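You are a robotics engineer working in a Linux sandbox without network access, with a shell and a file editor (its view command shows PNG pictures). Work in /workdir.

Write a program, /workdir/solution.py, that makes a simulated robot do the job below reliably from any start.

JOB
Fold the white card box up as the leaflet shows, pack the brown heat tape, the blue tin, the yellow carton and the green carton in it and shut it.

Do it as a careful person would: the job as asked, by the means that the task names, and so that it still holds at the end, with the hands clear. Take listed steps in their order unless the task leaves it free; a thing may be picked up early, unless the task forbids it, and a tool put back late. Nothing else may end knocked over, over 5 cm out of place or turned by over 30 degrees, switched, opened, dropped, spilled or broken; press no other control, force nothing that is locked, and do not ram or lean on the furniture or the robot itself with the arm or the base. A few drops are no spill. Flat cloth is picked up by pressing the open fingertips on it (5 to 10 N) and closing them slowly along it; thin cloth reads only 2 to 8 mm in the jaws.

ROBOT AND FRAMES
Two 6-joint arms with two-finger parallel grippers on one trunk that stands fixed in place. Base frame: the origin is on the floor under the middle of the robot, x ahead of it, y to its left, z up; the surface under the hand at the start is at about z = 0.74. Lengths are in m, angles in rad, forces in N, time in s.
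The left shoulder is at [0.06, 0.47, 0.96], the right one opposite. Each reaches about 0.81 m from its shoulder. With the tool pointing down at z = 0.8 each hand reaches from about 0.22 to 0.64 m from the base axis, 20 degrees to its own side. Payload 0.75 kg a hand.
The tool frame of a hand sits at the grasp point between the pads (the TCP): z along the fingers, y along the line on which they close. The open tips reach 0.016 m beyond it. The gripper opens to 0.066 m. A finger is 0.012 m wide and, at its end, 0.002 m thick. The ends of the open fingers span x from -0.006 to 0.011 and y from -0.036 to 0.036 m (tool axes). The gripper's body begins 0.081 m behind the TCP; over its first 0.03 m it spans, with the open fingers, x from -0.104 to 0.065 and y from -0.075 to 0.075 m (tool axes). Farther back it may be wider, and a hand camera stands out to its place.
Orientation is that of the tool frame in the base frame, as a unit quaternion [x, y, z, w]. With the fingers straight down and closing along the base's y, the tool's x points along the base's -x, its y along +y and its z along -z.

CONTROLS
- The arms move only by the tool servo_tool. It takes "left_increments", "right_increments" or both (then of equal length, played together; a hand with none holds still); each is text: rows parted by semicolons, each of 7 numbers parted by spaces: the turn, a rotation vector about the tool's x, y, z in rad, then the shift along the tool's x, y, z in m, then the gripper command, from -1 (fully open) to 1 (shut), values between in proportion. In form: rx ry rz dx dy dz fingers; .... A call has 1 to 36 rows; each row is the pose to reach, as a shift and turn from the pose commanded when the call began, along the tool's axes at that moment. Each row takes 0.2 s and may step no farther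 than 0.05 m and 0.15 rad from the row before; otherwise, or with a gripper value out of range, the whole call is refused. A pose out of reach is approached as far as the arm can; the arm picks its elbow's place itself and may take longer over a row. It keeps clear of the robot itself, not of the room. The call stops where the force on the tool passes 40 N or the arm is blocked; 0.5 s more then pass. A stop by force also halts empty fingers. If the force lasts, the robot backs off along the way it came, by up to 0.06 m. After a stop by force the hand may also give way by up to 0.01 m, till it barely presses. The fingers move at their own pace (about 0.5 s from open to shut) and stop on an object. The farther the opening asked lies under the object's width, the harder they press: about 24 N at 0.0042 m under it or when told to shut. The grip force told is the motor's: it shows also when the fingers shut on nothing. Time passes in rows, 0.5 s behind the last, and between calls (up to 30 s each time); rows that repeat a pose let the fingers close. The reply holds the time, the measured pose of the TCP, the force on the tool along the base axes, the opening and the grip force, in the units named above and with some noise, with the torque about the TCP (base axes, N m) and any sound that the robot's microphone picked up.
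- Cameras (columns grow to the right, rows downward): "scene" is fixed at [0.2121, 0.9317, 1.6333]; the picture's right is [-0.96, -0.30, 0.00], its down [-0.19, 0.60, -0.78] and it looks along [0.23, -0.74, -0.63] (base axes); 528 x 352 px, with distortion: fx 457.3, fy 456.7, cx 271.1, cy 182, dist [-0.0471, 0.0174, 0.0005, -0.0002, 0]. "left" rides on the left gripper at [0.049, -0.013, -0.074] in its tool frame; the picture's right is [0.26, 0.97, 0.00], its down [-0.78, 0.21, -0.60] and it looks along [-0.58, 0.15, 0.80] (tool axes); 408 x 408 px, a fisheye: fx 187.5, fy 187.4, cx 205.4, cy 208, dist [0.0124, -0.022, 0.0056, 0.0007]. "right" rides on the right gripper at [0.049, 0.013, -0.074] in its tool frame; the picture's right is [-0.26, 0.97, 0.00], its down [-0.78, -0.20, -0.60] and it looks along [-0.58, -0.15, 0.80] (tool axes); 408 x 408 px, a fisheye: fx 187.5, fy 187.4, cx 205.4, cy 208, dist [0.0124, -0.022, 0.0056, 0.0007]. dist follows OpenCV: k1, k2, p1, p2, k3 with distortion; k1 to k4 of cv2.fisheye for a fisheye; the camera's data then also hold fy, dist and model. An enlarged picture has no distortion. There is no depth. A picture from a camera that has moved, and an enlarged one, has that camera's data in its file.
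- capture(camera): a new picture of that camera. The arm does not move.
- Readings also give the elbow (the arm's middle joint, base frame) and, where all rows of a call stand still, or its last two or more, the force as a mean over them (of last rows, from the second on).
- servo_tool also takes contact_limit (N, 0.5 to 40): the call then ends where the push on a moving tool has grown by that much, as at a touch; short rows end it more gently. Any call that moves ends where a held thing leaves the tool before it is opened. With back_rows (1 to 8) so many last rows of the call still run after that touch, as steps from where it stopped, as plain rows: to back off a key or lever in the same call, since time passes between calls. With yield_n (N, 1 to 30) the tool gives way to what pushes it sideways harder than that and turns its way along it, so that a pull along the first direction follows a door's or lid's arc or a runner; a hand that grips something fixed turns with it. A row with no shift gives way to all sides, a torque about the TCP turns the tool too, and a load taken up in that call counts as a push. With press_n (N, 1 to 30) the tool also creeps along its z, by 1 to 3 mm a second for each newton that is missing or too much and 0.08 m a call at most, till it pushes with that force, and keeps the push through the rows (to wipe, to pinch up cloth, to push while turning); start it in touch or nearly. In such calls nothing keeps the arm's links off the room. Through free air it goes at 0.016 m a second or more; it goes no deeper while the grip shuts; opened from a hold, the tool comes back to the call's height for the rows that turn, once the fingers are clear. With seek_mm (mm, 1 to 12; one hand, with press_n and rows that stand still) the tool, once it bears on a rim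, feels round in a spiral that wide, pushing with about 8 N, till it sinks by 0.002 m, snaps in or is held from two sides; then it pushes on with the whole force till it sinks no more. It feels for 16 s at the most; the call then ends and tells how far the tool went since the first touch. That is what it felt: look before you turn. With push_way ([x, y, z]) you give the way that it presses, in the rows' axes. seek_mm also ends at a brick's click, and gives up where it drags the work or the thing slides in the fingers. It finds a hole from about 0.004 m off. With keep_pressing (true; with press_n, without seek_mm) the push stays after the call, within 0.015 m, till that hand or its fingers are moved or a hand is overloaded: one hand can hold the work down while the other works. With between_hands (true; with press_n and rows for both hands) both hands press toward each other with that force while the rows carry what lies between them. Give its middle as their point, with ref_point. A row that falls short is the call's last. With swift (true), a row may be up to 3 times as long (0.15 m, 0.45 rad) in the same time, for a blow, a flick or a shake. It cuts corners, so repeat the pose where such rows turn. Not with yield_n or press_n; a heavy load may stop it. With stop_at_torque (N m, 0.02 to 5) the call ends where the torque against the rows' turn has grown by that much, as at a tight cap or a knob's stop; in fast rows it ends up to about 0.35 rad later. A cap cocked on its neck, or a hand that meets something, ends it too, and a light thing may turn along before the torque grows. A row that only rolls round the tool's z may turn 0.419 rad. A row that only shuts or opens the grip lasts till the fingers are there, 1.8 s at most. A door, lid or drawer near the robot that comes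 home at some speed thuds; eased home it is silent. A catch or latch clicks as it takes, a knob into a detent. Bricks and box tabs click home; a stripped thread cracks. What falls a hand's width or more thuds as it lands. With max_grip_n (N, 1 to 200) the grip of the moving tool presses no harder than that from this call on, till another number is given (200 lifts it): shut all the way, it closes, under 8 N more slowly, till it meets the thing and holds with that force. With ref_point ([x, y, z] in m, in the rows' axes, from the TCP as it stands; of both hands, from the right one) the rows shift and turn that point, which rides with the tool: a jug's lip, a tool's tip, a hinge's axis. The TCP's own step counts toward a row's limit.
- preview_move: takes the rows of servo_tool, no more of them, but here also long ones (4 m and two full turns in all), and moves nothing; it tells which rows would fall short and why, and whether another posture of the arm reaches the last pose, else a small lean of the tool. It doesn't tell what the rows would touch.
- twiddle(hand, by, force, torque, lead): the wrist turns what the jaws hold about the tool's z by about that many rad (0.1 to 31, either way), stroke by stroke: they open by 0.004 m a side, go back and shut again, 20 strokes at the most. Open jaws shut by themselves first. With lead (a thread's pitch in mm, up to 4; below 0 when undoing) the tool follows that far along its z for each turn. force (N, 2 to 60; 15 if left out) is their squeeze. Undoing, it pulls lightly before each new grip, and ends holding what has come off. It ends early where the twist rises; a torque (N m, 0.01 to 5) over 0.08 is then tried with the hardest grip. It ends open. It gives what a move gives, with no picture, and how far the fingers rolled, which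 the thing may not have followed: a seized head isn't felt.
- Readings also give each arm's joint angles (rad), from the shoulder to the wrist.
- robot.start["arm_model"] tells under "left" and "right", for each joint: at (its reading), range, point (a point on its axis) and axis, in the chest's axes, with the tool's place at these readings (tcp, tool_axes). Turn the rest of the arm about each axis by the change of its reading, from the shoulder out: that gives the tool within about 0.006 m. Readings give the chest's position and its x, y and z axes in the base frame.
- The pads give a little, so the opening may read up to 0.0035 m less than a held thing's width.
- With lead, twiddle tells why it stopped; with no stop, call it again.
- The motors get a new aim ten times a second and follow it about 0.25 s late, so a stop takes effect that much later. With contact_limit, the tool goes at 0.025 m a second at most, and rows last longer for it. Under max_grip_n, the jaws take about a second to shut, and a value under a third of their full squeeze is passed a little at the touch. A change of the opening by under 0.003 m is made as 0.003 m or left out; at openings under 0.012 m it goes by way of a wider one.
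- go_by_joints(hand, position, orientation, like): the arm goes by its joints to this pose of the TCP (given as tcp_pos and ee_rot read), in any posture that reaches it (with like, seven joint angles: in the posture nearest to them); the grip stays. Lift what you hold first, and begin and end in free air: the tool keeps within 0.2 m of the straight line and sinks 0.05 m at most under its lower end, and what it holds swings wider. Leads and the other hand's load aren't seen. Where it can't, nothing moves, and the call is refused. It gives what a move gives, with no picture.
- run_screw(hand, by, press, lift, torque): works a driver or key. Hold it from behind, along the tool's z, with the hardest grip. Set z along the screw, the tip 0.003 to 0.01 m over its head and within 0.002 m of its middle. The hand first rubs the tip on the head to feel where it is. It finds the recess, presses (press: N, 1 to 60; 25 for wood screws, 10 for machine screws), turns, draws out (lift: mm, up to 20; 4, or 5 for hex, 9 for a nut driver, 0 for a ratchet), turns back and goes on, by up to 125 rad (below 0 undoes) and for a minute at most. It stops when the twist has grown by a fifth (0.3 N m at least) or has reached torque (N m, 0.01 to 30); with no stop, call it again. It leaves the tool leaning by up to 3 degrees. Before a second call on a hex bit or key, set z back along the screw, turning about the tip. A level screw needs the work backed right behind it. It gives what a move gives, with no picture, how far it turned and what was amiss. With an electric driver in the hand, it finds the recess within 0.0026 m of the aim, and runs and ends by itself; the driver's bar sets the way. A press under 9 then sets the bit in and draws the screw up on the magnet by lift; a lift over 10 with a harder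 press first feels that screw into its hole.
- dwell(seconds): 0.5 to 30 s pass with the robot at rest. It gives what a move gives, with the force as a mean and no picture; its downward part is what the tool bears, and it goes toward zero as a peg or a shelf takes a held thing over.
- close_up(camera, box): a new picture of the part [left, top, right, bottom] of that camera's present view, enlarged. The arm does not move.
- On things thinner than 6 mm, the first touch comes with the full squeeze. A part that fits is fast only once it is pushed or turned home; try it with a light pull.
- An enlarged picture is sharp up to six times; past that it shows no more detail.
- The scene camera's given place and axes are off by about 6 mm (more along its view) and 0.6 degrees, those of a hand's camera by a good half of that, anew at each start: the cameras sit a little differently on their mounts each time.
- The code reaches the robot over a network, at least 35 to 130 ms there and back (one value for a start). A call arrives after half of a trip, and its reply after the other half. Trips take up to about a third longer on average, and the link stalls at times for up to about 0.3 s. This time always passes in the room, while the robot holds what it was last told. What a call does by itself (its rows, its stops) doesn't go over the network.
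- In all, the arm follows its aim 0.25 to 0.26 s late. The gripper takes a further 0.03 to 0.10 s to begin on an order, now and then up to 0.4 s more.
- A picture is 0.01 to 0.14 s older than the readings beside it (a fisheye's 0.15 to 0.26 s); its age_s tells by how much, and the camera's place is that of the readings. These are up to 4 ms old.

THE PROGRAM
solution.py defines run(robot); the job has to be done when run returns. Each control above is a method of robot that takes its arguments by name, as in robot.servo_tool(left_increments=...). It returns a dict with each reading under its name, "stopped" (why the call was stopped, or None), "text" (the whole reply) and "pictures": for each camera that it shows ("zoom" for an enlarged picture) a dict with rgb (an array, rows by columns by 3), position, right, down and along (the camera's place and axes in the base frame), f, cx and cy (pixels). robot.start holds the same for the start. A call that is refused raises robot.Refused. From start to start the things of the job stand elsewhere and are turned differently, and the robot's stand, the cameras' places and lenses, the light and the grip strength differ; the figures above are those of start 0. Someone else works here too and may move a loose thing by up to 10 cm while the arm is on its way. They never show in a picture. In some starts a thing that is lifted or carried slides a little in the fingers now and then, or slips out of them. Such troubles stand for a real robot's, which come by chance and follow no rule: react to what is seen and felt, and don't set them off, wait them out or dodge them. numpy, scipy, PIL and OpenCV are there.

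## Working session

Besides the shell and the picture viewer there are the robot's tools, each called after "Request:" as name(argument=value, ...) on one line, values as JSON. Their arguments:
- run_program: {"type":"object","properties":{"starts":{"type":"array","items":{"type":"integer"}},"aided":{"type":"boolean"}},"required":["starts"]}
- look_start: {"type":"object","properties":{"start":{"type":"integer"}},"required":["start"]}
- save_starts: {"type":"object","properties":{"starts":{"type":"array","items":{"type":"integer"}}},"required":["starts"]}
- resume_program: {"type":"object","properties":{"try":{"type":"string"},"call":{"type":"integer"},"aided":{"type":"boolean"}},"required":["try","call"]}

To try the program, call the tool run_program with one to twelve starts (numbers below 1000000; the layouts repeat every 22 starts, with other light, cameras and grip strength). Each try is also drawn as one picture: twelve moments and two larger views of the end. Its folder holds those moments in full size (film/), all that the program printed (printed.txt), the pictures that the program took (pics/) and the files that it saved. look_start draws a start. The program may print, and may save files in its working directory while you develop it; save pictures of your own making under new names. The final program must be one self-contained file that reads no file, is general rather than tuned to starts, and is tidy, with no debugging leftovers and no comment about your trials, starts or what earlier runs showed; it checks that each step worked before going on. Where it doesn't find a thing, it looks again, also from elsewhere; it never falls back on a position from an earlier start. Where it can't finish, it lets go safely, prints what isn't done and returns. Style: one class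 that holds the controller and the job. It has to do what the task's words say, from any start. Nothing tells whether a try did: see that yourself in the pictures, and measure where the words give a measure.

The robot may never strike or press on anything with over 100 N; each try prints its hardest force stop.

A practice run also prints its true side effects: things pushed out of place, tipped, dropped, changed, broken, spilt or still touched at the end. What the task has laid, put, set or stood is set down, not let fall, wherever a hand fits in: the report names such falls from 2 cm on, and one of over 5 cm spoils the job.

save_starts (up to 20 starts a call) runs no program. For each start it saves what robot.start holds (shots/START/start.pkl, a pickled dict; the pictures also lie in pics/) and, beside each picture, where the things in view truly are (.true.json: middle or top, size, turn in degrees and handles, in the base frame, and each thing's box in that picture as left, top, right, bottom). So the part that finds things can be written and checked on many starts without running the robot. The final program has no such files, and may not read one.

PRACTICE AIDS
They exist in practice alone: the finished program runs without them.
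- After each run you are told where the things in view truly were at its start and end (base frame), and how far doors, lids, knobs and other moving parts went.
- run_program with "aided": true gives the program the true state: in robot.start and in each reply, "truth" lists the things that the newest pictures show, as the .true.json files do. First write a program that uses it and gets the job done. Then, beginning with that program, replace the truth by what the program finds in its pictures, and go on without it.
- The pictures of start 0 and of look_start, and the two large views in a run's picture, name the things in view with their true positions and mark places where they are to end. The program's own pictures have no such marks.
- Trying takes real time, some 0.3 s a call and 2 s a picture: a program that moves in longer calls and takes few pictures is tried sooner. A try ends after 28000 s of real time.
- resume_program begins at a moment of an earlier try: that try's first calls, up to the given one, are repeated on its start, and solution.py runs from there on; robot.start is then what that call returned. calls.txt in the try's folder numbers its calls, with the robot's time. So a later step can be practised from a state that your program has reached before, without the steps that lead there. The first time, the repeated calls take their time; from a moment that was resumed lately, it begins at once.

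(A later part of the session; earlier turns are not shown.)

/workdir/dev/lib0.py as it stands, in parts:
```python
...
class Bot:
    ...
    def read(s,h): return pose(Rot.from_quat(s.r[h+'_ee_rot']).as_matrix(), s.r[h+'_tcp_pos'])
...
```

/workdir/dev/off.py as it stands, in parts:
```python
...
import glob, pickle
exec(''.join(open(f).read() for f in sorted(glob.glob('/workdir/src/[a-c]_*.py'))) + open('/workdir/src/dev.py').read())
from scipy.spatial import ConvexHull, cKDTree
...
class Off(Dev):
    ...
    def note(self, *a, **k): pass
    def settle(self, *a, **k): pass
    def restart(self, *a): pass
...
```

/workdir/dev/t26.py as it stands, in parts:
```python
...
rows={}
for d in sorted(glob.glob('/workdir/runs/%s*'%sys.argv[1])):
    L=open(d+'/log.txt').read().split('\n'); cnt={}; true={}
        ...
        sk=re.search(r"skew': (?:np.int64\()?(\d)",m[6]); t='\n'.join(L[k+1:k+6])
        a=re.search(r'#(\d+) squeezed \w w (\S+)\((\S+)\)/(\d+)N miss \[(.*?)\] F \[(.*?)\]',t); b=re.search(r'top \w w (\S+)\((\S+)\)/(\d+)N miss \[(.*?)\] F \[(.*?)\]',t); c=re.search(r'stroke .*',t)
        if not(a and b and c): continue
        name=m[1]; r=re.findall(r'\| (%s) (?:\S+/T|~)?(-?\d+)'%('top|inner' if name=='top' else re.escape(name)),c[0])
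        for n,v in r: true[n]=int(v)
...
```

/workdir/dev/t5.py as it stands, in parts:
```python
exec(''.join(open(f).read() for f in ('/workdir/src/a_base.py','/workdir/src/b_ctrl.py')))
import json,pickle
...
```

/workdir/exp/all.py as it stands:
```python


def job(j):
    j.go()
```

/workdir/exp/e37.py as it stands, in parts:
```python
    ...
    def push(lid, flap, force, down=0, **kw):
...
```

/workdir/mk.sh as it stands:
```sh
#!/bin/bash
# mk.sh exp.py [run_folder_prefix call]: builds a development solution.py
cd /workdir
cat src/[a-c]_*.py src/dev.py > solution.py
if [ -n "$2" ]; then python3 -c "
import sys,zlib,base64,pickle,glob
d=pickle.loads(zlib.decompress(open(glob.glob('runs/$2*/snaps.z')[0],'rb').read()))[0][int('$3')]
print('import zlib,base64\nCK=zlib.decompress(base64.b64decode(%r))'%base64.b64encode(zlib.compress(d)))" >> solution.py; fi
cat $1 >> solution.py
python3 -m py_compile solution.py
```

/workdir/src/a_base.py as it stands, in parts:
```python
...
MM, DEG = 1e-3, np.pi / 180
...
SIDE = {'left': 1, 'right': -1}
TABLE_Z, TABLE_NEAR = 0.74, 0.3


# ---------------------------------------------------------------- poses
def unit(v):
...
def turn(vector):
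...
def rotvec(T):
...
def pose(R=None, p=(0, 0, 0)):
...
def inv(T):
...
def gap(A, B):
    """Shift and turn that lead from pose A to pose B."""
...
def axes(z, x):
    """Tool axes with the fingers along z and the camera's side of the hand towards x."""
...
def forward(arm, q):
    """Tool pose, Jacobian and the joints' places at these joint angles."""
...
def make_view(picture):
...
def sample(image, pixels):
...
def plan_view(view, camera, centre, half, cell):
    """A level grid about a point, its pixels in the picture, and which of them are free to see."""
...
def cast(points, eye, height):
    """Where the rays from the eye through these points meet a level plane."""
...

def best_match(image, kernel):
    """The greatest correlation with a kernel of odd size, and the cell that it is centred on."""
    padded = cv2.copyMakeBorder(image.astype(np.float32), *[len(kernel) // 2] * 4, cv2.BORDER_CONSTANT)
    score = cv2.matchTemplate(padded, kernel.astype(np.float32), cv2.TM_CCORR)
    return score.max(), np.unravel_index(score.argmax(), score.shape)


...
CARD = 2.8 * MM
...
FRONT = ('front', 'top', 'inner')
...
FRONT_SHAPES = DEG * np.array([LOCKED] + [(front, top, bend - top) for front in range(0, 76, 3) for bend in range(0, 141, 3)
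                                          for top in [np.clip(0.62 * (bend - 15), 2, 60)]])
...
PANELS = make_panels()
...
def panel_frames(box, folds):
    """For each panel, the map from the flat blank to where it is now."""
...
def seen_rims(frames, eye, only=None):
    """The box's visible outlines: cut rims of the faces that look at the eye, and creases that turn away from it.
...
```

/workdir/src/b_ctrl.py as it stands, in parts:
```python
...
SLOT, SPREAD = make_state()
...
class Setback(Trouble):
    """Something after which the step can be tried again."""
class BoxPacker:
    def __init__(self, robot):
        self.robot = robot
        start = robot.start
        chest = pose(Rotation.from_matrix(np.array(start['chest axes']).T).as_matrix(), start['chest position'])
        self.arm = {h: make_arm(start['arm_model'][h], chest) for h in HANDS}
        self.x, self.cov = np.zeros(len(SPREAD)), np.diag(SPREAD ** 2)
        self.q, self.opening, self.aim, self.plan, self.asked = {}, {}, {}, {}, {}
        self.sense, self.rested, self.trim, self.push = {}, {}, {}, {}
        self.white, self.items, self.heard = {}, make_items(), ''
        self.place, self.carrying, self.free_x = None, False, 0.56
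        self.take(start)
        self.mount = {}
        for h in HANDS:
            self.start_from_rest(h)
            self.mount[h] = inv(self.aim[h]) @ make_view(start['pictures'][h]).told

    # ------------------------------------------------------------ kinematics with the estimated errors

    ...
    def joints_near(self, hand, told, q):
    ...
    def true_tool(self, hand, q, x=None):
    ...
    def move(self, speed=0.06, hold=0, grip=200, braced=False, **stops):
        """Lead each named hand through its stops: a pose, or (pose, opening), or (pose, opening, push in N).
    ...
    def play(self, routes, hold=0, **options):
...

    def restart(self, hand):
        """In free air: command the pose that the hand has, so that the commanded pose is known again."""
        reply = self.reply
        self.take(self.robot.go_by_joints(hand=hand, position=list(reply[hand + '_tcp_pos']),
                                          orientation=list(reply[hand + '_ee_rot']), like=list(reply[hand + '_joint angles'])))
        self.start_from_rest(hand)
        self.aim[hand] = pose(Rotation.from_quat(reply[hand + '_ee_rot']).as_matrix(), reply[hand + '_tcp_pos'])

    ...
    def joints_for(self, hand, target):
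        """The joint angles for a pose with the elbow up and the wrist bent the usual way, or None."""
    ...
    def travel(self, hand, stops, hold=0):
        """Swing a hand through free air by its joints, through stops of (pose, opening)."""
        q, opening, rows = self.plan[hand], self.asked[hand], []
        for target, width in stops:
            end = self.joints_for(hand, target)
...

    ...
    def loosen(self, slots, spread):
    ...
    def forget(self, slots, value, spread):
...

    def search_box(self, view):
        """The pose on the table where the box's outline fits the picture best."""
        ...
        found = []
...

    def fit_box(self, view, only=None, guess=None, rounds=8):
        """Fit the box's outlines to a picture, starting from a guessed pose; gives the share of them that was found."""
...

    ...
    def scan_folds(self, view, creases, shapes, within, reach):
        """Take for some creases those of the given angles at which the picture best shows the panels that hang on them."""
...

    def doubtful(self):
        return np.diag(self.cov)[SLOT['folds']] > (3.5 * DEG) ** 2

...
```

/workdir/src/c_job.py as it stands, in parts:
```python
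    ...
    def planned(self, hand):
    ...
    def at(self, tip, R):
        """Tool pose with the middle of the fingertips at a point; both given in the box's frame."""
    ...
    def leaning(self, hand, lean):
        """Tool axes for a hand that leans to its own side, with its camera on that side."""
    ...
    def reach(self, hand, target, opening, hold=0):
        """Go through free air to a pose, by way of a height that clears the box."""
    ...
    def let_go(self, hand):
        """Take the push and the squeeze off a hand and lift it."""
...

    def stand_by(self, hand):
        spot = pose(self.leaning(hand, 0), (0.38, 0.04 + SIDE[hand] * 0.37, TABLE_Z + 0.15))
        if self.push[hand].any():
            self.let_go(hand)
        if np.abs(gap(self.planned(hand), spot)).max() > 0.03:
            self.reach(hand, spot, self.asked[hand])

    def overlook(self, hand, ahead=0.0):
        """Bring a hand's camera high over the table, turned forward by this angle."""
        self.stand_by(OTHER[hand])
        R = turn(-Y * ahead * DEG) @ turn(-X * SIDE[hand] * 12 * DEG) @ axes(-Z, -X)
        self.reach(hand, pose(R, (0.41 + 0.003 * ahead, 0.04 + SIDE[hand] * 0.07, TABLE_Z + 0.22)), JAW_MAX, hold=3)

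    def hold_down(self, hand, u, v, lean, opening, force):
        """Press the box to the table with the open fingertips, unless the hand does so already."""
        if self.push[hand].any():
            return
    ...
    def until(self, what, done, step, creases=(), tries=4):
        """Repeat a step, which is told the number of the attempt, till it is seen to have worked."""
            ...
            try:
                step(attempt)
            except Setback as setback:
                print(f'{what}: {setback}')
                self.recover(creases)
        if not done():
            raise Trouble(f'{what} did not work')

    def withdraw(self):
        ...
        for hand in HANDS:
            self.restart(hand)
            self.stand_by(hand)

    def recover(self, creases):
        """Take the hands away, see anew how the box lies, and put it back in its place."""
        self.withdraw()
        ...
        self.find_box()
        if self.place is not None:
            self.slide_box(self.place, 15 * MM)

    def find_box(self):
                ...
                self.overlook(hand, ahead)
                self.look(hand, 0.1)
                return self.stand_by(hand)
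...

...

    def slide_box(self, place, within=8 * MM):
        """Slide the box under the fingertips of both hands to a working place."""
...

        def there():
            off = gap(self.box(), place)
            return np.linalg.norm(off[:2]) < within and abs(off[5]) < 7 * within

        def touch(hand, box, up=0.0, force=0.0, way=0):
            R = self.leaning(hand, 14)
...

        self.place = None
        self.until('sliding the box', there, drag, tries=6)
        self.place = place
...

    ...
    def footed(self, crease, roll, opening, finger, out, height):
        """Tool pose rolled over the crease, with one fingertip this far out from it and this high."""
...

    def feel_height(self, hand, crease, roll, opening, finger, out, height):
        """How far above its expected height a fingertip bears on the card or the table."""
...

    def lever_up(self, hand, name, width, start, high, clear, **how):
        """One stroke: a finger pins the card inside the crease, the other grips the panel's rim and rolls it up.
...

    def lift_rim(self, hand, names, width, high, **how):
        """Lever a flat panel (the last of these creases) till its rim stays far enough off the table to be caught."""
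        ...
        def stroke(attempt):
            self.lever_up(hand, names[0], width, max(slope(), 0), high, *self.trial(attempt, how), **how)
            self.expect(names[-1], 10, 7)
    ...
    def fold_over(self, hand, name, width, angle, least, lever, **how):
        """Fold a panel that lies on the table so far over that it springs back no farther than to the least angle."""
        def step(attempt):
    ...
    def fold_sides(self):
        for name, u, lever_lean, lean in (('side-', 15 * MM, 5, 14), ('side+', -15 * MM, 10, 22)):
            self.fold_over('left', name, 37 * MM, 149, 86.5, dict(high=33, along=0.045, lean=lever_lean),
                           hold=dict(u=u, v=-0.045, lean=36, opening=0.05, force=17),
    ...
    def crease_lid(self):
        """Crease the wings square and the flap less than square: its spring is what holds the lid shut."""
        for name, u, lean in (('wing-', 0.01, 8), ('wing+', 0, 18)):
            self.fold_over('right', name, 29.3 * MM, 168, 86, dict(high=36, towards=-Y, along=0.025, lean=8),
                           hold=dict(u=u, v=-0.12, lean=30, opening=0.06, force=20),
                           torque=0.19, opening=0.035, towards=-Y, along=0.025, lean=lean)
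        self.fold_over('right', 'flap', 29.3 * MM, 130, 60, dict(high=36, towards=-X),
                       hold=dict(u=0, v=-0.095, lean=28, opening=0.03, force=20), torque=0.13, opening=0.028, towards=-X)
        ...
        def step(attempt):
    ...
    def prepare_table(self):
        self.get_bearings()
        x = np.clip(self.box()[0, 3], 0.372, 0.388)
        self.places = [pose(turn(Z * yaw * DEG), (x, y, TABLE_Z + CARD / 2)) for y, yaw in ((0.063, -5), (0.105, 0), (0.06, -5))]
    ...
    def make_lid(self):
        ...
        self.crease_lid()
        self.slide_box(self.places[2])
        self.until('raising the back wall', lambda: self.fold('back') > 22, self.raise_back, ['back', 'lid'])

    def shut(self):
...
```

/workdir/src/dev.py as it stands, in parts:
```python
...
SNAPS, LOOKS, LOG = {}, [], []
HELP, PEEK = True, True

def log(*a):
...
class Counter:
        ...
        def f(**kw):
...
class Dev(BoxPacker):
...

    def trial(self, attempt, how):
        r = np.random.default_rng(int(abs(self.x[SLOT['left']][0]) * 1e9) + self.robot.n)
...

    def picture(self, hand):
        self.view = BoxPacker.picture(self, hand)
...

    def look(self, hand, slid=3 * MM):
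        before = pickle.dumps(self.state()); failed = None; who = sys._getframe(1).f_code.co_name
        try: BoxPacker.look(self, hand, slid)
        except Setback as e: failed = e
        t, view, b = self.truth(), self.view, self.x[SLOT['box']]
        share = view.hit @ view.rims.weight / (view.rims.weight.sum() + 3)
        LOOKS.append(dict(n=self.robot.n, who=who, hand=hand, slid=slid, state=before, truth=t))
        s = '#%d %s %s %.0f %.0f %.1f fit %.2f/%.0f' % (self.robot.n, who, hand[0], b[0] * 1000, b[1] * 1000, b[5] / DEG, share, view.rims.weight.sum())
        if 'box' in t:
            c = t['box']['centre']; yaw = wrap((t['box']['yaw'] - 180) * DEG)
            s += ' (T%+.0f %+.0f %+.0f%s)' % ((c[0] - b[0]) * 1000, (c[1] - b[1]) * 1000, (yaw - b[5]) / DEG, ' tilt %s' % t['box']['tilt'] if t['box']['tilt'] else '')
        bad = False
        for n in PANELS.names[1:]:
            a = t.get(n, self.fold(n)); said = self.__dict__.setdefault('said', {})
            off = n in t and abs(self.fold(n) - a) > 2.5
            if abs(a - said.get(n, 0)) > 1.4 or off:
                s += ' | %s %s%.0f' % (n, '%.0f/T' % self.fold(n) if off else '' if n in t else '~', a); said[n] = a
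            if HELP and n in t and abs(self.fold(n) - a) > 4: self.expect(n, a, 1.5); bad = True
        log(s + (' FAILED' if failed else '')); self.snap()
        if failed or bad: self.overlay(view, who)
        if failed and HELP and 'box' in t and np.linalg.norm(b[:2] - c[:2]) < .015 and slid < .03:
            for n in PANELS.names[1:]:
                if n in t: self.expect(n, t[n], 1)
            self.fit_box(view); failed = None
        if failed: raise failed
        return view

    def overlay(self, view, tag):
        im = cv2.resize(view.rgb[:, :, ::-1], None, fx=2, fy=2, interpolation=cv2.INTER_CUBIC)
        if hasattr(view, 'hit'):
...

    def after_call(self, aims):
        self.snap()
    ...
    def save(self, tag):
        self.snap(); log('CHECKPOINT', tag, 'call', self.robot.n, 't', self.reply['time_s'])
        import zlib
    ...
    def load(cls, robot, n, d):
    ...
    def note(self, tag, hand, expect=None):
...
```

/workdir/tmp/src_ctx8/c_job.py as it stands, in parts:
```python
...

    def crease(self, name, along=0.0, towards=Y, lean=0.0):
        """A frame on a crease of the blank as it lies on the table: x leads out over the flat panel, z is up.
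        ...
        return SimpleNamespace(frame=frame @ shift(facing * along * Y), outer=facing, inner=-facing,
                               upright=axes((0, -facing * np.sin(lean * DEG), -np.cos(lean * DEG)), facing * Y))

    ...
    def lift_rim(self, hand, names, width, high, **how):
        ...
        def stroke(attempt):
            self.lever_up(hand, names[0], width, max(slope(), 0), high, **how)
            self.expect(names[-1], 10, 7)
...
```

```bash
cd /workdir; cat > dev/t28.py <<'EOF'
exec(open('/workdir/dev/off.py').read())
import zlib
for arg in sys.argv[1:]:
    run,ns=arg.split(':')
    S=pickle.loads(zlib.decompress(open('/workdir/runs/%s/snaps.z'%run,'rb').read()))[0]
    for n in map(int,ns.split(',')):
        if n not in S: continue
        _,d=pickle.loads(S[n]); j=Off.load(SimpleNamespace(start=None,Refused=None),n,d); h='left'
        a=j.q[h]
        for _ in range(8): a=j.joints_near(h,j.aim[h],a)
        print(run,n,'q',j.q[h]/DEG,'aim-q',(a-j.q[h])/DEG,'F',j.reply[h+'_force'], j.reply['text'][:0])
print(j.arm[h].limits.T/DEG)
EOF
python3 dev/t28.py 068_start10:109,110,118,119,120,165,166 068_start13:50,51,52,103,104 068_start6:43,72; grep -n -A2 "#51 \|#50 " runs/068_start13/log.txt | head; sed -n 119,121p runs/068_start10/calls.txt; head -30 runs/068_start8/log.txt | tail -8 | cut -c1-200; sed -n 30,48p runs/068_start8/log.txt | cut -c1-200
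```

```text
068_start10 109 q [ 38.6  57.0  56.2   7.9  63.5 -59.6] aim-q [ 0.3  2.4  2.1 -0.9  0.2 -0.0] F [1.8, -1.1, 23.0] 
068_start10 110 q [ 47.5  41.3  93.7 -45.1  19.4 -11.2] aim-q [0.1 1.3 1.7 0.0 0.1 0.3] F [8.6, -6.8, 9.8] 
068_start10 118 q [ 38.7  55.7  59.0   8.1  62.3 -58.5] aim-q [ 0.2  2.4  2.2 -0.8  0.2 -0.3] F [3.5, -3.8, 21.4] 
068_start10 119 q [ 48.0  40.6  95.3 -48.7  19.5  -6.5] aim-q [0.2 1.2 1.7 0.4 0.2 0.4] F [3.8, -4.7, 10.8] 
068_start10 120 q [ 48.1  40.5  95.3 -49.4  19.5  -5.9] aim-q [ 0.1 -1.2 -0.5 -0.5 -0.8 -0.2] F [-1.7, 2.7, 1.6] 
068_start10 165 q [ 48.9  39.4  97.7 -52.8  20.9   1.8] aim-q [ 0.3  1.4  1.4  0.2 -0.0  0.2] F [2.9, -3.4, 18.7] 
068_start10 166 q [ 49.0  39.4  97.6 -52.3  21.2   0.9] aim-q [ 0.2 -1.0 -0.8 -1.0 -0.7 -0.1] F [-2.3, 2.2, 1.0] 
068_start13 50 q [ 58.7  29.6 111.6  -4.5  32.3 -37.6] aim-q [ 0.6  1.4  1.0  0.7 -0.2 -0.3] F [1.4, -1.2, 14.8] 
068_start13 51 q [ 56.8  30.7 109.5   2.4  35.3 -45.9] aim-q [-0.5  2.4  1.4  0.2  0.1 -0.1] F [-4.0, 0.0, 24.5] 
068_start13 52 q [ 56.8  30.6 109.5   2.3  35.4 -45.9] aim-q [-0.5  2.5  1.4  0.3 -0.0 -0.0] F [-1.2, 1.1, 3.4] 
068_start13 103 q [ 44.3  52.6  69.2  21.1  84.8 -69.9] aim-q [-1.2  2.3  0.1 -1.1 -0.9 -0.1] F [-8.8, 3.2, 28.0] 
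068_start13 104 q [ 44.3  52.7  68.9  21.3  85.6 -69.9] aim-q [-1.2 -1.3 -0.5  1.7  0.7 -0.0] F [1.2, -2.2, -0.2] 
068_start6 43 q [ 45.6  45.3  83.8  27.6  75.5 -58.7] aim-q [-1.4  2.3  0.2 -0.6 -1.5 -0.4] F [-11.3, 8.3, 24.8] 
068_start6 72 q [ 46.7  39.6  96.8 -43.1  19.5  -6.6] aim-q [0.3 1.2 1.7 0.2 0.1 0.2] F [5.9, -6.2, 9.8] 
[[-175.0 -104.0    2.0 -175.0 -105.0 -175.0]
 [ 175.0   70.0  178.0  175.0  126.0  175.0]]
119 233.0 s servo_tool
120 234.6 s servo_tool
121 236.5 s servo_tool
#45 lever_up l 394 63 -5.5 fit 0.97/231 (T+4 -3 -0)
   felt side- card -0.39 table -0.15 low -3.0 clear 0.0 {'along': 0.045, 'lean': 5, 'skew': np.int64(0)}
   #50 squeezed l w 44.0(46.1)/15N miss [ 0.2  1.8 -0.3] F [-1  1 20]
   #51 top l w 38.6(43.4)/10N miss [-1.6  0.9 -1.5] F [-11   6  26]
#54 stroke l 400 60 -6.5 fit 0.96/222 (T+4 -3 -0) | side- 15
#57 hold_down r 401 59 -6.4 fit 0.95/187 (T+3 -2 -1)
   #61 follow l w 49.8/3N miss [-1.3  0.2  0.5] F [-8  0 -7]
   #62 follow l w 49.8/2N miss [2.1 0.1 1.6] F [-8  1 -5]
   #62 follow l w 49.8/2N miss [2.1 0.1 1.6] F [-8  1 -5]
   #63 follow l w 49.6/2N miss [3.1 0.1 0.7] F [-11   4   3]
   #64 follow l w 49.3/1N miss [ 2.5  0.0 -0.2] F [-9  1  5]
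   #65 follow l w 49.3/1N miss [-0.4  0.2  2.6] F [-10   4  13]
   #66 follow l w 49.4/2N miss [0.5 0.2 1.5] F [-7  3 14]
   #67 swung l w 49.3/1N miss [ 1.3 -0.0  0.6] F [-6  2 12]
  #68 over | side- 146 | front ear- -28 | back ear- -28 (T+2 -4)
#70 step l 401 59 -6.9 fit 0.92/222 (T+2 -4 -0) | side- 85 | front ear- -12 | back ear- -12
#74 lever_up l 402 59 -7.0 fit 0.96/165 (T+2 -3 -0) | side- ~87 | front ear- ~-14
#82 find_box l 400 58 -6.9 fit 0.94/303 (T+4 -2 -0) | side- 85 | front ear- -12
#85 lever_up l 402 59 -7.0 fit 0.96/151 (T+2 -3 -0)
   felt side+ card -0.34 table 2.01 low 0.2 clear 1.2 {'along': 0.045, 'lean': 10, 'skew': np.int64(4)}
   #90 squeezed l w 40.2(46.1)/8N miss [-2.5 -0.3 -0.5] F [ 2  0 29]
   #91 top l w 36.0(43.6)/0N miss [-4.5  0.3 -2.6] F [ 7 -6 17]
#94 stroke l 403 58 -6.2 fit 0.97/159 (T+2 -3 +0)
   felt side+ card -0.41 table 1.96 low -1.0 clear 0.0 {'along': 0.045, 'lean': 10, 'skew': np.int64(4)}
   #99 squeezed l w 41.0(46.1)/8N miss [ 1.2  0.6 -0.2] F [-4  4 26]
   #100 top l w 36.3(43.6)/0N miss [-2.8  2.4 -2.8] F [ 6 -5 19]
#103 stroke l 400 57 -4.6 fit 0.97/157 (T+1 -4 -0)
```

```bash
cd /workdir; sed -n '109,112p;118,121p;164,167p' runs/068_start10/calls.txt; echo; sed -n '49,53p;102,105p' runs/068_start13/calls.txt; python3 dev/t28.py 068_start10:111,121 068_start6:44,73; grep -h "short" runs/067*/log.txt | cut -c1-200 | head; grep -c "short" runs/06[78]*/log.txt | tr '\n' ' '; grep -h "short" runs/068*/log.txt | sed 's/.*as the arm can//' | sort | uniq -c
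```

```text
109 210.8 s servo_tool
110 213.1 s servo_tool
111 214.4 s servo_tool
112 216.6 s servo_tool
118 230.2 s servo_tool
119 233.0 s servo_tool
120 234.6 s servo_tool
121 236.5 s servo_tool
164 330.5 s servo_tool
165 332.7 s servo_tool
166 334.3 s servo_tool
167 336.1 s servo_tool

49 90.3 s servo_tool
50 92.4 s servo_tool
51 94.4 s servo_tool
52 95.2 s servo_tool
53 97.0 s servo_tool
102 189.1 s servo_tool
103 191.3 s servo_tool
104 193.6 s servo_tool
105 195.4 s servo_tool
068_start10 111 q [ 47.6  41.2  93.7 -47.7  18.5 -10.0] aim-q [ 0.1 -1.2 -0.3  0.1 -0.2  0.2] F [1.1, 0.1, -4.9] 
068_start10 121 q [ 48.2  32.7  98.7 -47.9  20.3  -8.3] aim-q [ 0.4  0.1 -2.0  2.1  2.6 -1.6] F [4.9, -5.1, -5.0] 
068_start6 44 q [ 44.4  45.2  83.6  30.1  75.9 -59.0] aim-q [-0.1 -0.9 -0.3  0.4  0.3 -0.2] F [2.8, -4.2, -4.4] 
068_start6 73 q [ 46.7  39.5  96.3 -44.2  18.7  -6.7] aim-q [ 0.3 -1.2  0.0  0.0 -0.3  0.3] F [2.4, -2.2, -4.8] 
[[-175.0 -104.0    2.0 -175.0 -105.0 -175.0]
 [ 175.0   70.0  178.0  175.0  126.0  175.0]]
  #107 left hand out of reach, approached as far as the arm can: row 1 (row 1: the arm would meet the robot's body; short by 0.004 m and 0.017 rad)
  #131 left hand out of reach, approached as far as the arm can: row 14 (row 14: the arm would meet the robot's body; short by 0.004 m and 0.0 rad)
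  #76 left hand out of reach, approached as far as the arm can: row 1 (row 1: the arm can't take that pose from this posture; short by 0.0 m and 0.052 rad)
  #159 left hand out of reach, approached as far as the arm can: row 1 (row 1: the arm can't take that pose from this posture; short by 0.0 m and 0.052 rad)
  #150 right hand out of reach, approached as far as the arm can: row 4 (row 4: the arm would meet the robot's body; short by 0.007 m and 0.0 rad)
runs/067_start0/log.txt:2 runs/067_start1/log.txt:0 runs/067_start13/log.txt:2 runs/067_start18/log.txt:0 runs/067_start2/log.txt:0 runs/067_start3/log.txt:0 runs/067_start4/log.txt:1 runs/067_start8/log.txt:0 runs/068_start0/log.txt:0 runs/068_start10/log.txt:4 runs/068_start11/log.txt:0 runs/068_start13/log.txt:1 runs/068_start18/log.txt:0 runs/068_start2/log.txt:0 runs/068_start3/log.txt:0 runs/068_start4/log.txt:0 runs/068_start5/log.txt:0 runs/068_start6/log.txt:0 runs/068_start8/log.txt:0 runs/068_start9/log.txt:0       2 : row 1 (row 1: the arm can't take that pose from this posture; short by 0.0 m and 0.052 rad)
      3 : row 1 (row 1: the arm can't take that pose from this posture; short by 0.0 m and 0.07 rad)
```

```bash
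cd /workdir; cp -r src tmp/src_ctx9
python3 - <<'EOF'
import re
p='src/b_ctrl.py'; s=open(p).read()
a=s.index('    def restart(self, hand):'); b=s.index('    def after_call')
s=s[:a]+s[b:]
s=s.replace("""        self.sense, self.rested, self.trim, self.push = {}, {}, {}, {}
""","""        self.sense, self.rested, self.trim, self.push, self.parking, self.parked = {}, {}, {}, {}, {}, {}
""")
s=s.replace("""            self.mount[h] = inv(self.aim[h]) @ make_view(start['pictures'][h]).told
""","""            self.mount[h] = inv(self.aim[h]) @ make_view(start['pictures'][h]).told
            self.parking[h] = self.joints_for(h, pose(self.leaning(h, 0), (0.38, 0.04 + SIDE[h] * 0.37, TABLE_Z + 0.15)))
""")
s=s.replace("""        q, opening, rows = self.plan[hand], self.asked[hand], []
""","""        q, opening, rows, self.trim[hand] = self.plan[hand], self.asked[hand], [], np.zeros(6)
""")
a=s.index('    def search_box(self, view):'); b=s.index('    def fit_box')
s=s[:a]+'''    def search_box(self, view, within):
        """The pose on the table, this near to the last known one, where the box's outline fits the picture best."""
        camera, cell, half, last = self.camera(view), 3 * MM, 105, self.x[SLOT['box']]
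        centre = np.r_[camera[:2, 3], TABLE_Z]
        grid, pixels, free = plan_view(view, camera, centre, 150, cell)
        slope = np.stack(np.gradient(sample(view.card, pixels))[::-1], -1) * free[..., None]
        slope = cv2.GaussianBlur(slope / (np.linalg.norm(slope, axis=-1, keepdims=True) + 0.04), (0, 0), 1.4)
        near, found = np.linalg.norm(grid[..., :2] - last[:2], axis=-1) < within, []
        for yaw in last[5] + np.arange(-1, 1, 2 * DEG / min(5 * within, 1.15)) * min(5 * within, 1.15):
            box = pose(turn(Z * yaw), centre + CARD / 2 * Z)
            points, _, outward, _, faint = seen_rims(panel_frames(box, self.x[SLOT['folds']]), camera[:3, 3])
            flat, beyond = (cast(p[~faint], camera[:3, 3], TABLE_Z) for p in (points, points + MM * outward))
            cells = np.clip(np.round((flat - centre[:2]) / cell).astype(int) + half, 0, 2 * half)
            kernel = np.zeros((2 * half + 1, 2 * half + 1, 2))
            np.add.at(kernel, (cells[:, 1], cells[:, 0]), unit(flat - beyond))
            score, where = best_match(slope, kernel, near)
            found.append((score, pose(box[:3, :3], grid[where] + CARD / 2 * Z)))
        return max(found, key=lambda f: f[0])[1]

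'''+s[b:]
a=s.index('    def look(self, hand, slid=3 * MM):'); b=s.index('    def doubtful')
s=s[:a]+'''    def look(self, hand, slid=3 * MM):
        """Take a picture and learn from it where the box is now, and the angles that are in doubt."""
        view, before = self.picture(hand), (self.x.copy(), self.cov.copy())
        for far, least in ((slid, 0.45), (45 * MM, 0.6))[:1 + (0 < slid < 30 * MM)]:
            if self.locate(view, far) > least:
                return view
            self.x, self.cov = before[0].copy(), before[1].copy()
        raise Setback('the box is not where it was')

    def locate(self, view, slid):
        """Fit the box to a picture after it may have slid so far; gives the share of its outlines that was found."""
        self.loosen(SLOT['box'][[0, 1, 5]], slid * np.array([1, 1, 8]))
        doubtful = self.doubtful()
        if slid > 30 * MM:
            guess = self.search_box(view, slid)
            self.x[SLOT['box'][[0, 1, 5]]] = *guess[:2, 3], rotvec(guess)[2]
            self.fit_box(view, PANELS.moved_by @ doubtful == 0, guess)
        rough = self.x.copy(), self.cov.copy()
        if doubtful.any():
            self.fit_box(view, PANELS.moved_by @ doubtful == 0)
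            if doubtful[PANELS.index['front']]:
                self.scan_folds(view, [PANELS.index[name] for name in FRONT], FRONT_SHAPES, 2.5, 5)
            for i in np.flatnonzero(self.doubtful()):
                self.scan_folds(view, [i], np.arange(-60, 130, 1.5)[:, None] * DEG, 6, 2.5)
            angles, (self.x, self.cov) = self.x[SLOT['folds'][doubtful]], rough
            self.forget(SLOT['folds'][doubtful], angles, 2.5 * DEG)
        return self.fit_box(view)

'''+s[b:]
open(p,'w').write(s)

p='src/a_base.py'; s=open(p).read()
s=s.replace('''def best_match(image, kernel):
    """The greatest correlation with a kernel of odd size, and the cell that it is centred on."""''','''def best_match(image, kernel, allowed=True):
    """The greatest correlation with a kernel of odd size, and the allowed cell that it is centred on."""''')
s=s.replace("    score = cv2.matchTemplate(padded, kernel.astype(np.float32), cv2.TM_CCORR)\n","    score = np.where(allowed, cv2.matchTemplate(padded, kernel.astype(np.float32), cv2.TM_CCORR), -np.inf)\n")
open(p,'w').write(s)

p='src/c_job.py'; s=open(p).read()
a=s.index('    def stand_by(self, hand):'); b=s.index('    def overlook')
s=s[:a]+'''    def stand_by(self, hand):
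        """Park a hand. It always comes in the same way, so its readings there tell which pose stands commanded."""
        if self.push[hand].any():
            self.let_go(hand)
        q = self.parking[hand]
        if np.abs(self.plan[hand] - q).max() > 1e-6:
            self.reach(hand, self.true_tool(hand, q + 3 * DEG)[0], self.asked[hand])
            self.play({hand: [(q + t * DEG, self.asked[hand], np.zeros(3)) for t in (3, 1.5, 0)]}, hold=2)
            reading = forward(self.arm[hand], self.q[hand])[0]
            drift = reading @ inv(self.parked.setdefault(hand, reading))
            off = np.linalg.norm(gap(reading, self.parked[hand]).reshape(2, 3), axis=1)
            self.note_drift(hand, off)
            if (off > (1.2 * MM, 0.25 * DEG)).any():
                self.aim[hand] = drift @ self.aim[hand]

'''+s[b:]
s=s.replace("""            try:
                step(attempt)
            except Setback as setback:
                print(f'{what}: {setback}')
                self.recover(creases)
""","""            try:
                self.keep_place()
                step(attempt)
            except Setback as setback:
                print(f'{what}: {setback}')
                self.recover(creases)
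""")
s=s.replace("""            self.restart(hand)
""","")
s=s.replace('''        """Take the hands away, see anew how the box lies, and put it back in its place."""''','''        """Take the hands away and see anew how the box lies."""''')
s=s.replace("""        if self.place is not None:
            self.slide_box(self.place, 15 * MM)
""","")
s=s.replace("self.look(hand, 0.1)","self.look(hand, ANYWHERE)")
s=s.replace('''    def slide_box(self, place, within=8 * MM):''','''    def lies_at(self, place, within):
        off = gap(self.box(), place)
        return abs(off[0]) < within and abs(off[1]) < 1.5 * within and abs(off[5]) < 8 * within

    def keep_place(self):
        if self.place is not None and not self.lies_at(self.place, 12 * MM):
            self.withdraw()
            self.slide_box(self.place)

    def slide_box(self, place):''')
s=s.replace('''        def there():
            off = gap(self.box(), place)
            return np.linalg.norm(off[:2]) < within and abs(off[5]) < 7 * within

''','')
s=s.replace("self.until('sliding the box', there, drag, tries=6)","self.until('sliding the box', lambda: self.lies_at(place, 6 * MM), drag, tries=6)")
a=s.index('    def feel_height'); b=s.index('    def lift_rim')
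s=s[:a]+'''    def lever_up(self, hand, name, width, start, high, firm=15, **how):
        """One stroke: a finger pins the card inside the crease, the other grips the panel's rim and rolls it up.

        The pinning finger has to press harder than the jaws squeeze, or it slides. The roll starts slowly,
        so that the other finger bites as it leaves the table."""
        inset, low, squeeze = 10 * MM, -4, 11

        def rim(roll, angle):
            corner = turn(-Y * angle * DEG) @ (width, 0, -CARD / 2) - (-inset, 0, CARD / 2)
            across, _, up = turn(Y * roll * DEG) @ corner
            return across - 0.095 * max(up, 0), up

        def pinned(roll, opening, height=CARD / 2):
            return self.footed(crease, roll, opening, crease.inner, -inset - MM, height)

        def stroke(roll, press):
            angles = np.arange(roll, roll + 90)
            opening = rim(roll, angles[np.argmin([abs(rim(roll, a)[1] - rim(low, start)[1]) for a in angles])])[0]
            return pinned(roll, opening - MM), opening - 9 * MM, -press * Z

        def beside(roll, off, height):
            return self.footed(crease, roll, opening, crease.outer, opening - inset + off, height), opening

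        crease, opening, wide = self.crease(name, **how), rim(low, start)[0], width + inset + 8 * MM
        if np.linalg.norm(gap(self.planned(hand), beside(-7, 4 * MM, 25 * MM)[0])[:3]) > 30 * MM:
            self.reach(hand, *beside(-7, 4 * MM, 25 * MM), hold=2)
            self.look(hand)
            crease = self.crease(name, **how)
        self.move(speed=0.06, **{hand: [beside(-7, 4 * MM, height * MM) for height in (22, 12)]})
        self.move(speed=0.02, hold=1, **{hand: [beside(-7, 4 * MM, -CARD / 2), beside(-6, -MM, -CARD / 2)]
                                         + [(pinned(low - 0.3, opening), opening, -press * Z) for press in (0, 7, 14)]})
        self.move(speed=0.07, hold=2, grip=squeeze, **{hand: stroke(low, 14)})
        self.note('squeezed ' + name, hand, opening)
        self.move(speed=0.07, grip=squeeze, **{hand: [stroke(roll, firm) for roll in np.r_[np.linspace(low, 0, 11)[1:], np.linspace(4, high, 7)]]})
        self.note('top', hand, stroke(high, 0)[1] + 9 * MM)
        self.move(speed=0.1, hold=2, grip=squeeze, **{hand: [stroke(roll, 10) for roll in np.linspace(high, 9, 4)[1:]]
                                                      + [(pinned(8, wide), wide, -press * Z) for press in (7, 3, 0)]
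                                                      + [pinned(6, wide, 5 * MM), pinned(0, wide, 25 * MM)]})

'''+s[b:]
s=s.replace("self.lever_up(hand, names[0], width, max(slope(), 0), high, *self.trial(attempt, how), **how)","self.lever_up(hand, names[0], width, max(slope(), 0), high, **how)")
s=s.replace("""        for name, u, lever_lean, lean in (('side-', 15 * MM, 5, 14), ('side+', -15 * MM, 10, 22)):
            self.fold_over('left', name, 37 * MM, 149, 86.5, dict(high=33, along=0.045, lean=lever_lean),""","""        for name, u, firm, lever_lean, lean in (('side-', 15 * MM, 15, 5, 14), ('side+', -15 * MM, 22, 10, 22)):
            self.fold_over('left', name, 37 * MM, 149, 86.5, dict(high=29, firm=firm, along=0.045, lean=lever_lean),""")
s=s.replace("""        for name, u, lean in (('wing-', 0.01, 8), ('wing+', 0, 18)):
            self.fold_over('right', name, 29.3 * MM, 168, 86, dict(high=36, towards=-Y, along=0.025, lean=8),""","""        for name, u, firm, lean in (('wing-', 0.01, 15, 8), ('wing+', 0, 22, 18)):
            self.fold_over('right', name, 29.3 * MM, 168, 86, dict(high=33, firm=firm, towards=-Y, along=0.025, lean=8),""")
s=s.replace("'flap', 29.3 * MM, 130, 60, dict(high=36, towards=-X)","'flap', 29.3 * MM, 130, 60, dict(high=33, towards=-X)")
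s=s.replace("np.clip(self.box()[0, 3], 0.372, 0.388)","np.clip(self.box()[0, 3], 0.372, 0.38)")
s=s.replace("""        self.slide_box(self.places[2])
""","""        self.slide_box(self.places[2])
        self.place = None
""")
open(p,'w').write(s)

p='src/a_base.py'; s=open(p).read()
s=s.replace("TABLE_Z, TABLE_NEAR = 0.74, 0.3\n","TABLE_Z, TABLE_NEAR = 0.74, 0.3\nANYWHERE = 1.0\n")
open(p,'w').write(s)
p='src/dev.py'; s=open(p).read()
a=s.index('    def trial'); b=s.index('    def picture')
s=s[:a]+'''    def note_drift(self, hand, off):
        if (off > (.6 * MM, .12 * DEG)).any(): log('   #%d drift %s %.1f mm %.2f deg' % (self.robot.n, hand[0], off[0] / MM, off[1] / DEG))

'''+s[b:]
open(p,'w').write(s)
EOF
grep -n "loosen(SLOT\['box'\]" src/*.py; grep -n "skew" src/*.py; cat dev/t9.py
```

```text
src/b_ctrl.py:430:        self.loosen(SLOT['box'][[0, 1, 5]], slid * np.array([1, 1, 8]))
src/c_job.py:183:    def crease(self, name, along=0.0, towards=Y, lean=0.0, skew=0.0):
src/c_job.py:192:                               upright=turn(Z * facing * skew * DEG) @ axes((0, -facing * np.sin(lean * DEG), -np.cos(lean * DEG)), facing * Y))
exec(open('/workdir/dev/off.py').read())
j=layout(int(sys.argv[1])); t0=time.time()
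j.go(); print(j.plans, time.time()-t0)
```

```bash
cd /workdir; python3 - <<'EOF'
p='src/b_ctrl.py'; s=open(p).read()
s=s.replace("self.loosen(SLOT['box'][[0, 1, 5]], slid * np.array([1, 1, 8]))","self.loosen(SLOT['box'][[0, 1, 5]], min(slid, 0.1) * np.array([1, 1, 8]))")
s=s.replace("""        for yaw in last[5] + np.arange(-1, 1, 2 * DEG / min(5 * within, 1.15)) * min(5 * within, 1.15):
""","""        turned = min(5 * within, 66 * DEG)
        for yaw in last[5] + np.arange(-turned, turned, 2 * DEG):
""")
open(p,'w').write(s)
p='src/c_job.py'; s=open(p).read()
s=s.replace(", lean=0.0, skew=0.0):",", lean=0.0):").replace("upright=turn(Z * facing * skew * DEG) @ axes(","upright=axes(")
open(p,'w').write(s)
EOF
sed -i '/def restart/d' dev/off.py; sed -i 's/    def settle(self, \*a, \*\*k): pass/&\n    def note_drift(self, *a): pass/' dev/off.py; time python3 dev/t9.py 6 2>&1 | tail -30 | cut -c1-200
```

```text
   ['stand_by', 'reach', 'travel'] 940 hands 14 rdummy/rail
   ['swing', 'follow', 'move'] 648 hands 23 rdummy/dummy
   ['swing', 'follow', 'move'] 648 hands 19 rdummy/dummy
   ['swing', 'follow', 'move'] 648 hands 19 rdummy/dummy
   ['step', 'swing', 'move'] 1201 hands 19 rdummy/dummy
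   ['swing', 'follow', 'move'] 648 hands 24 rrail/dummy
   ['swing', 'follow', 'move'] 648 hands 18 rrail/dummy
   ['swing', 'follow', 'move'] 648 hands 18 rrail/dummy
   ['step', 'swing', 'move'] 1201 hands 18 rrail/dummy
   ['until', 'raise_back', 'move'] 1419 hands 10 ldummy/rail; F:wing- -1 r
   ['until', 'raise_back', 'move'] 1421 hands 10 ldummy/rail
-- folding the back wall and the lid calls 288 rows 1963 pics 55
   ['pack_item', 'carry', 'move'] 1666 F:top 6 l; F:inner 6 l
   ['pack_item', 'carry', 'move'] 1669 I 5 lbr; FB 6 l
   ['carry', 'leave', 'move'] 1603 I 5 lbr; FB 6 l
   ['approach', 'reach', 'travel'] 940 elbow 30 l
   ['approach', 'reach', 'travel'] 940 elbow 30 r
-- packing calls 344 rows 2346 pics 68
   ['shut_lid', 'bring_lid', 'move'] 1446 F:front 0 l; F:top 0 l; F:inner 4 l; FB 0 l
   ['shut_lid', 'bring_lid', 'move'] 1450 box 0 rcam/flap; FB 0 r
   ['shut_lid', 'bring_lid', 'move'] 1452 box 0 rcam/flap
   ['shut_lid', 'bring_lid', 'move'] 1457 FB 1 l
   ['shut_lid', 'tuck_flap', 'move'] 1482 F:lid -1 l; F:flap 3 l; FB 0 l
   ['shut_lid', 'tuck_flap', 'move'] 1484 FB 0 r
   ['shut_lid', 'tuck_flap', 'move'] 1486 FB 0 l
   ['shut_lid', 'tuck_flap', 'move'] 1488 FB 0 l
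   ['shut_lid', 'tuck_flap', 'move'] 1491 FB 0 l
   ['shut_lid', 'let_go', 'move'] 953 FB 0 l
-- shutting the box calls 364 rows 2615 pics 71
['br l 93 l12>12 c1', 'bl l 119 l30>24 c32', 'ye l 67 l18>18 c9', 'gr r -173 l18>18 c17'] 64.65330266952515
real	1m5.384s
user	1m5.511s
sys	0m0.052s
```

```bash
cd /workdir; python3 dev/t9.py 6 2>&1 | grep -v "hands [23][0-9]" | head -40 | cut -c1-170
```

```text
-- making room calls 40 rows 276 pics 12
   ['stroke', 'lever_up', 'move'] 1151 stand 17 lrail
   ['step', 'swing', 'move'] 1193 stand 14 lrail
   ['swing', 'follow', 'move'] 648 stand 20 lrail
-- folding the sides calls 92 rows 557 pics 20
   ['<lambda>', 'fold_ear', 'move'] 1265 hands 5 ldummy/dummy
   ['<lambda>', 'fold_ear', 'move'] 1268 hands 5 ldummy/dummy
   ['<lambda>', 'fold_ear', 'move'] 1265 hands 5 ldummy/dummy; stand 15 rrail
   ['<lambda>', 'fold_ear', 'move'] 1268 hands 5 ldummy/dummy
   ['<lambda>', 'fold_ear', 'move'] 1265 hands 6 rdummy/dummy
   ['<lambda>', 'fold_ear', 'move'] 1268 hands 6 rdummy/dummy
   ['<lambda>', 'fold_ear', 'move'] 1265 hands 6 rdummy/dummy
   ['<lambda>', 'fold_ear', 'move'] 1268 hands 6 rdummy/dummy
   ['square_side', 'reach', 'travel'] 940 hands 3 ldummy/dummy
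-- folding the ears calls 138 rows 924 pics 32
   ['swing', 'hold_down', 'move'] 986 table 29 rcam
   ['swing', 'follow', 'move'] 648 table 29 rcam
   ['swing', 'follow', 'move'] 648 table 29 rcam
   ['swing', 'follow', 'move'] 648 table 29 rcam
   ['swing', 'follow', 'move'] 648 table 29 rcam
   ['roll_front', 'roll_front', 'move'] 1355 table 29 rcam
   ['roll_front', 'roll_front', 'move'] 1356 table 29 rcam
   ['roll_front', 'roll_front', 'move'] 1358 hands 18 rdummy/rail; F:front 5 l; F:inner -1 l
   ['roll_front', 'roll_front', 'move'] 1367 hands 19 rdummy/rail
   ['until', 'seat_front', 'move'] 1388 F:front 1 l; F:top -0 l; F:inner 0 l
-- folding the front wall calls 178 rows 1228 pics 37
   ['step', 'swing', 'move'] 1193 stand 13 rrail
   ['swing', 'follow', 'move'] 648 hands 18 lpalm/dummy
   ['swing', 'follow', 'move'] 648 hands 17 rpalm/dummy
   ['swing', 'follow', 'move'] 648 hands 17 rpalm/dummy
   ['step', 'swing', 'move'] 1201 hands 17 rpalm/dummy
   ['stand_by', 'reach', 'travel'] 940 hands 14 rdummy/rail
   ['swing', 'follow', 'move'] 648 hands 19 rdummy/dummy
   ['swing', 'follow', 'move'] 648 hands 19 rdummy/dummy
   ['step', 'swing', 'move'] 1201 hands 19 rdummy/dummy
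   ['swing', 'follow', 'move'] 648 hands 18 rrail/dummy
   ['swing', 'follow', 'move'] 648 hands 18 rrail/dummy
   ['step', 'swing', 'move'] 1201 hands 18 rrail/dummy
   ['until', 'raise_back', 'move'] 1419 hands 10 ldummy/rail; F:wing- -1 r
   ['until', 'raise_back', 'move'] 1421 hands 10 ldummy/rail
```

```bash
cd /workdir; sed -i 's/^HELP, PEEK = True, True/HELP, PEEK = False, True/' src/dev.py; ./mk.sh exp/all.py; cat > dev/sum.py <<'EOF'
"""sum.py RUN: anomalies per start"""
import sys,re,glob
for d in sorted(glob.glob('/workdir/runs/%s*'%sys.argv[1])):
    try: L=open(d+'/log.txt').read().split('\n')
    except Exception: print(d,'no log'); continue
    out=[]; strokes=[]; name=None
    for l in L:
        n=re.search(r'#(\d+)',l); n=n[1] if n else ''
        m=re.search(r'squeezed (\S+)',l)
        if m: name=m[1]
        if ' stroke ' in l and name:
            r=re.findall(r'\| (?:%s) (?:\S+/T|~)?(-?\d+)'%('top|inner' if name=='top' else re.escape(name)),l); strokes.append('%s%s'%(name.replace('side','s').replace('wing','w')+':',sum(map(int,r))))
        for nm,a,b in re.findall(r'\| ([a-z +-]+?) (-?\d+)/T(-?\d+)',l):
            if abs(int(a)-int(b))>5: out.append('#%s %s %s/T%s'%(n,nm,a,b))
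        if 'FAILED' in l: out.append('#%s %s FAILED'%(n,l.split()[1]))
        if 'STOP' in l: out.append('#%s STOP %s %s'%(n,re.search(r"\[(.*?)\]",l)[1].replace("'",''),'40N' if '40 N' in l else l[-50:]))
        if 'short by' in l: out.append('#%s short %s'%(n,l[l.index('(row'):][:90]))
        if 'thud' in l: out.append('#%s thud'%n)
        if 'drift' in l and float(l.split()[3])>1.2: out.append(l.strip())
        if 'tilt [' in l or re.search(r'tilt [1-9]\d',l): out.append('#%s tilt'%n)
        if 'CHECKPOINT' in l: out.append('<%s %s>'%(l.split()[-5],l.split()[-3]))
    pr=open(d+'/printed.txt').read().strip().replace('\n',' // ')
    print('==',d.split('/')[-1],'|',' '.join(strokes)); print('   ','; '.join(out)); 
    if pr: print('    PR:',re.sub(r'\(the readings.*?measured one','',pr)[:500])
EOF
```

```text
(no output)
```

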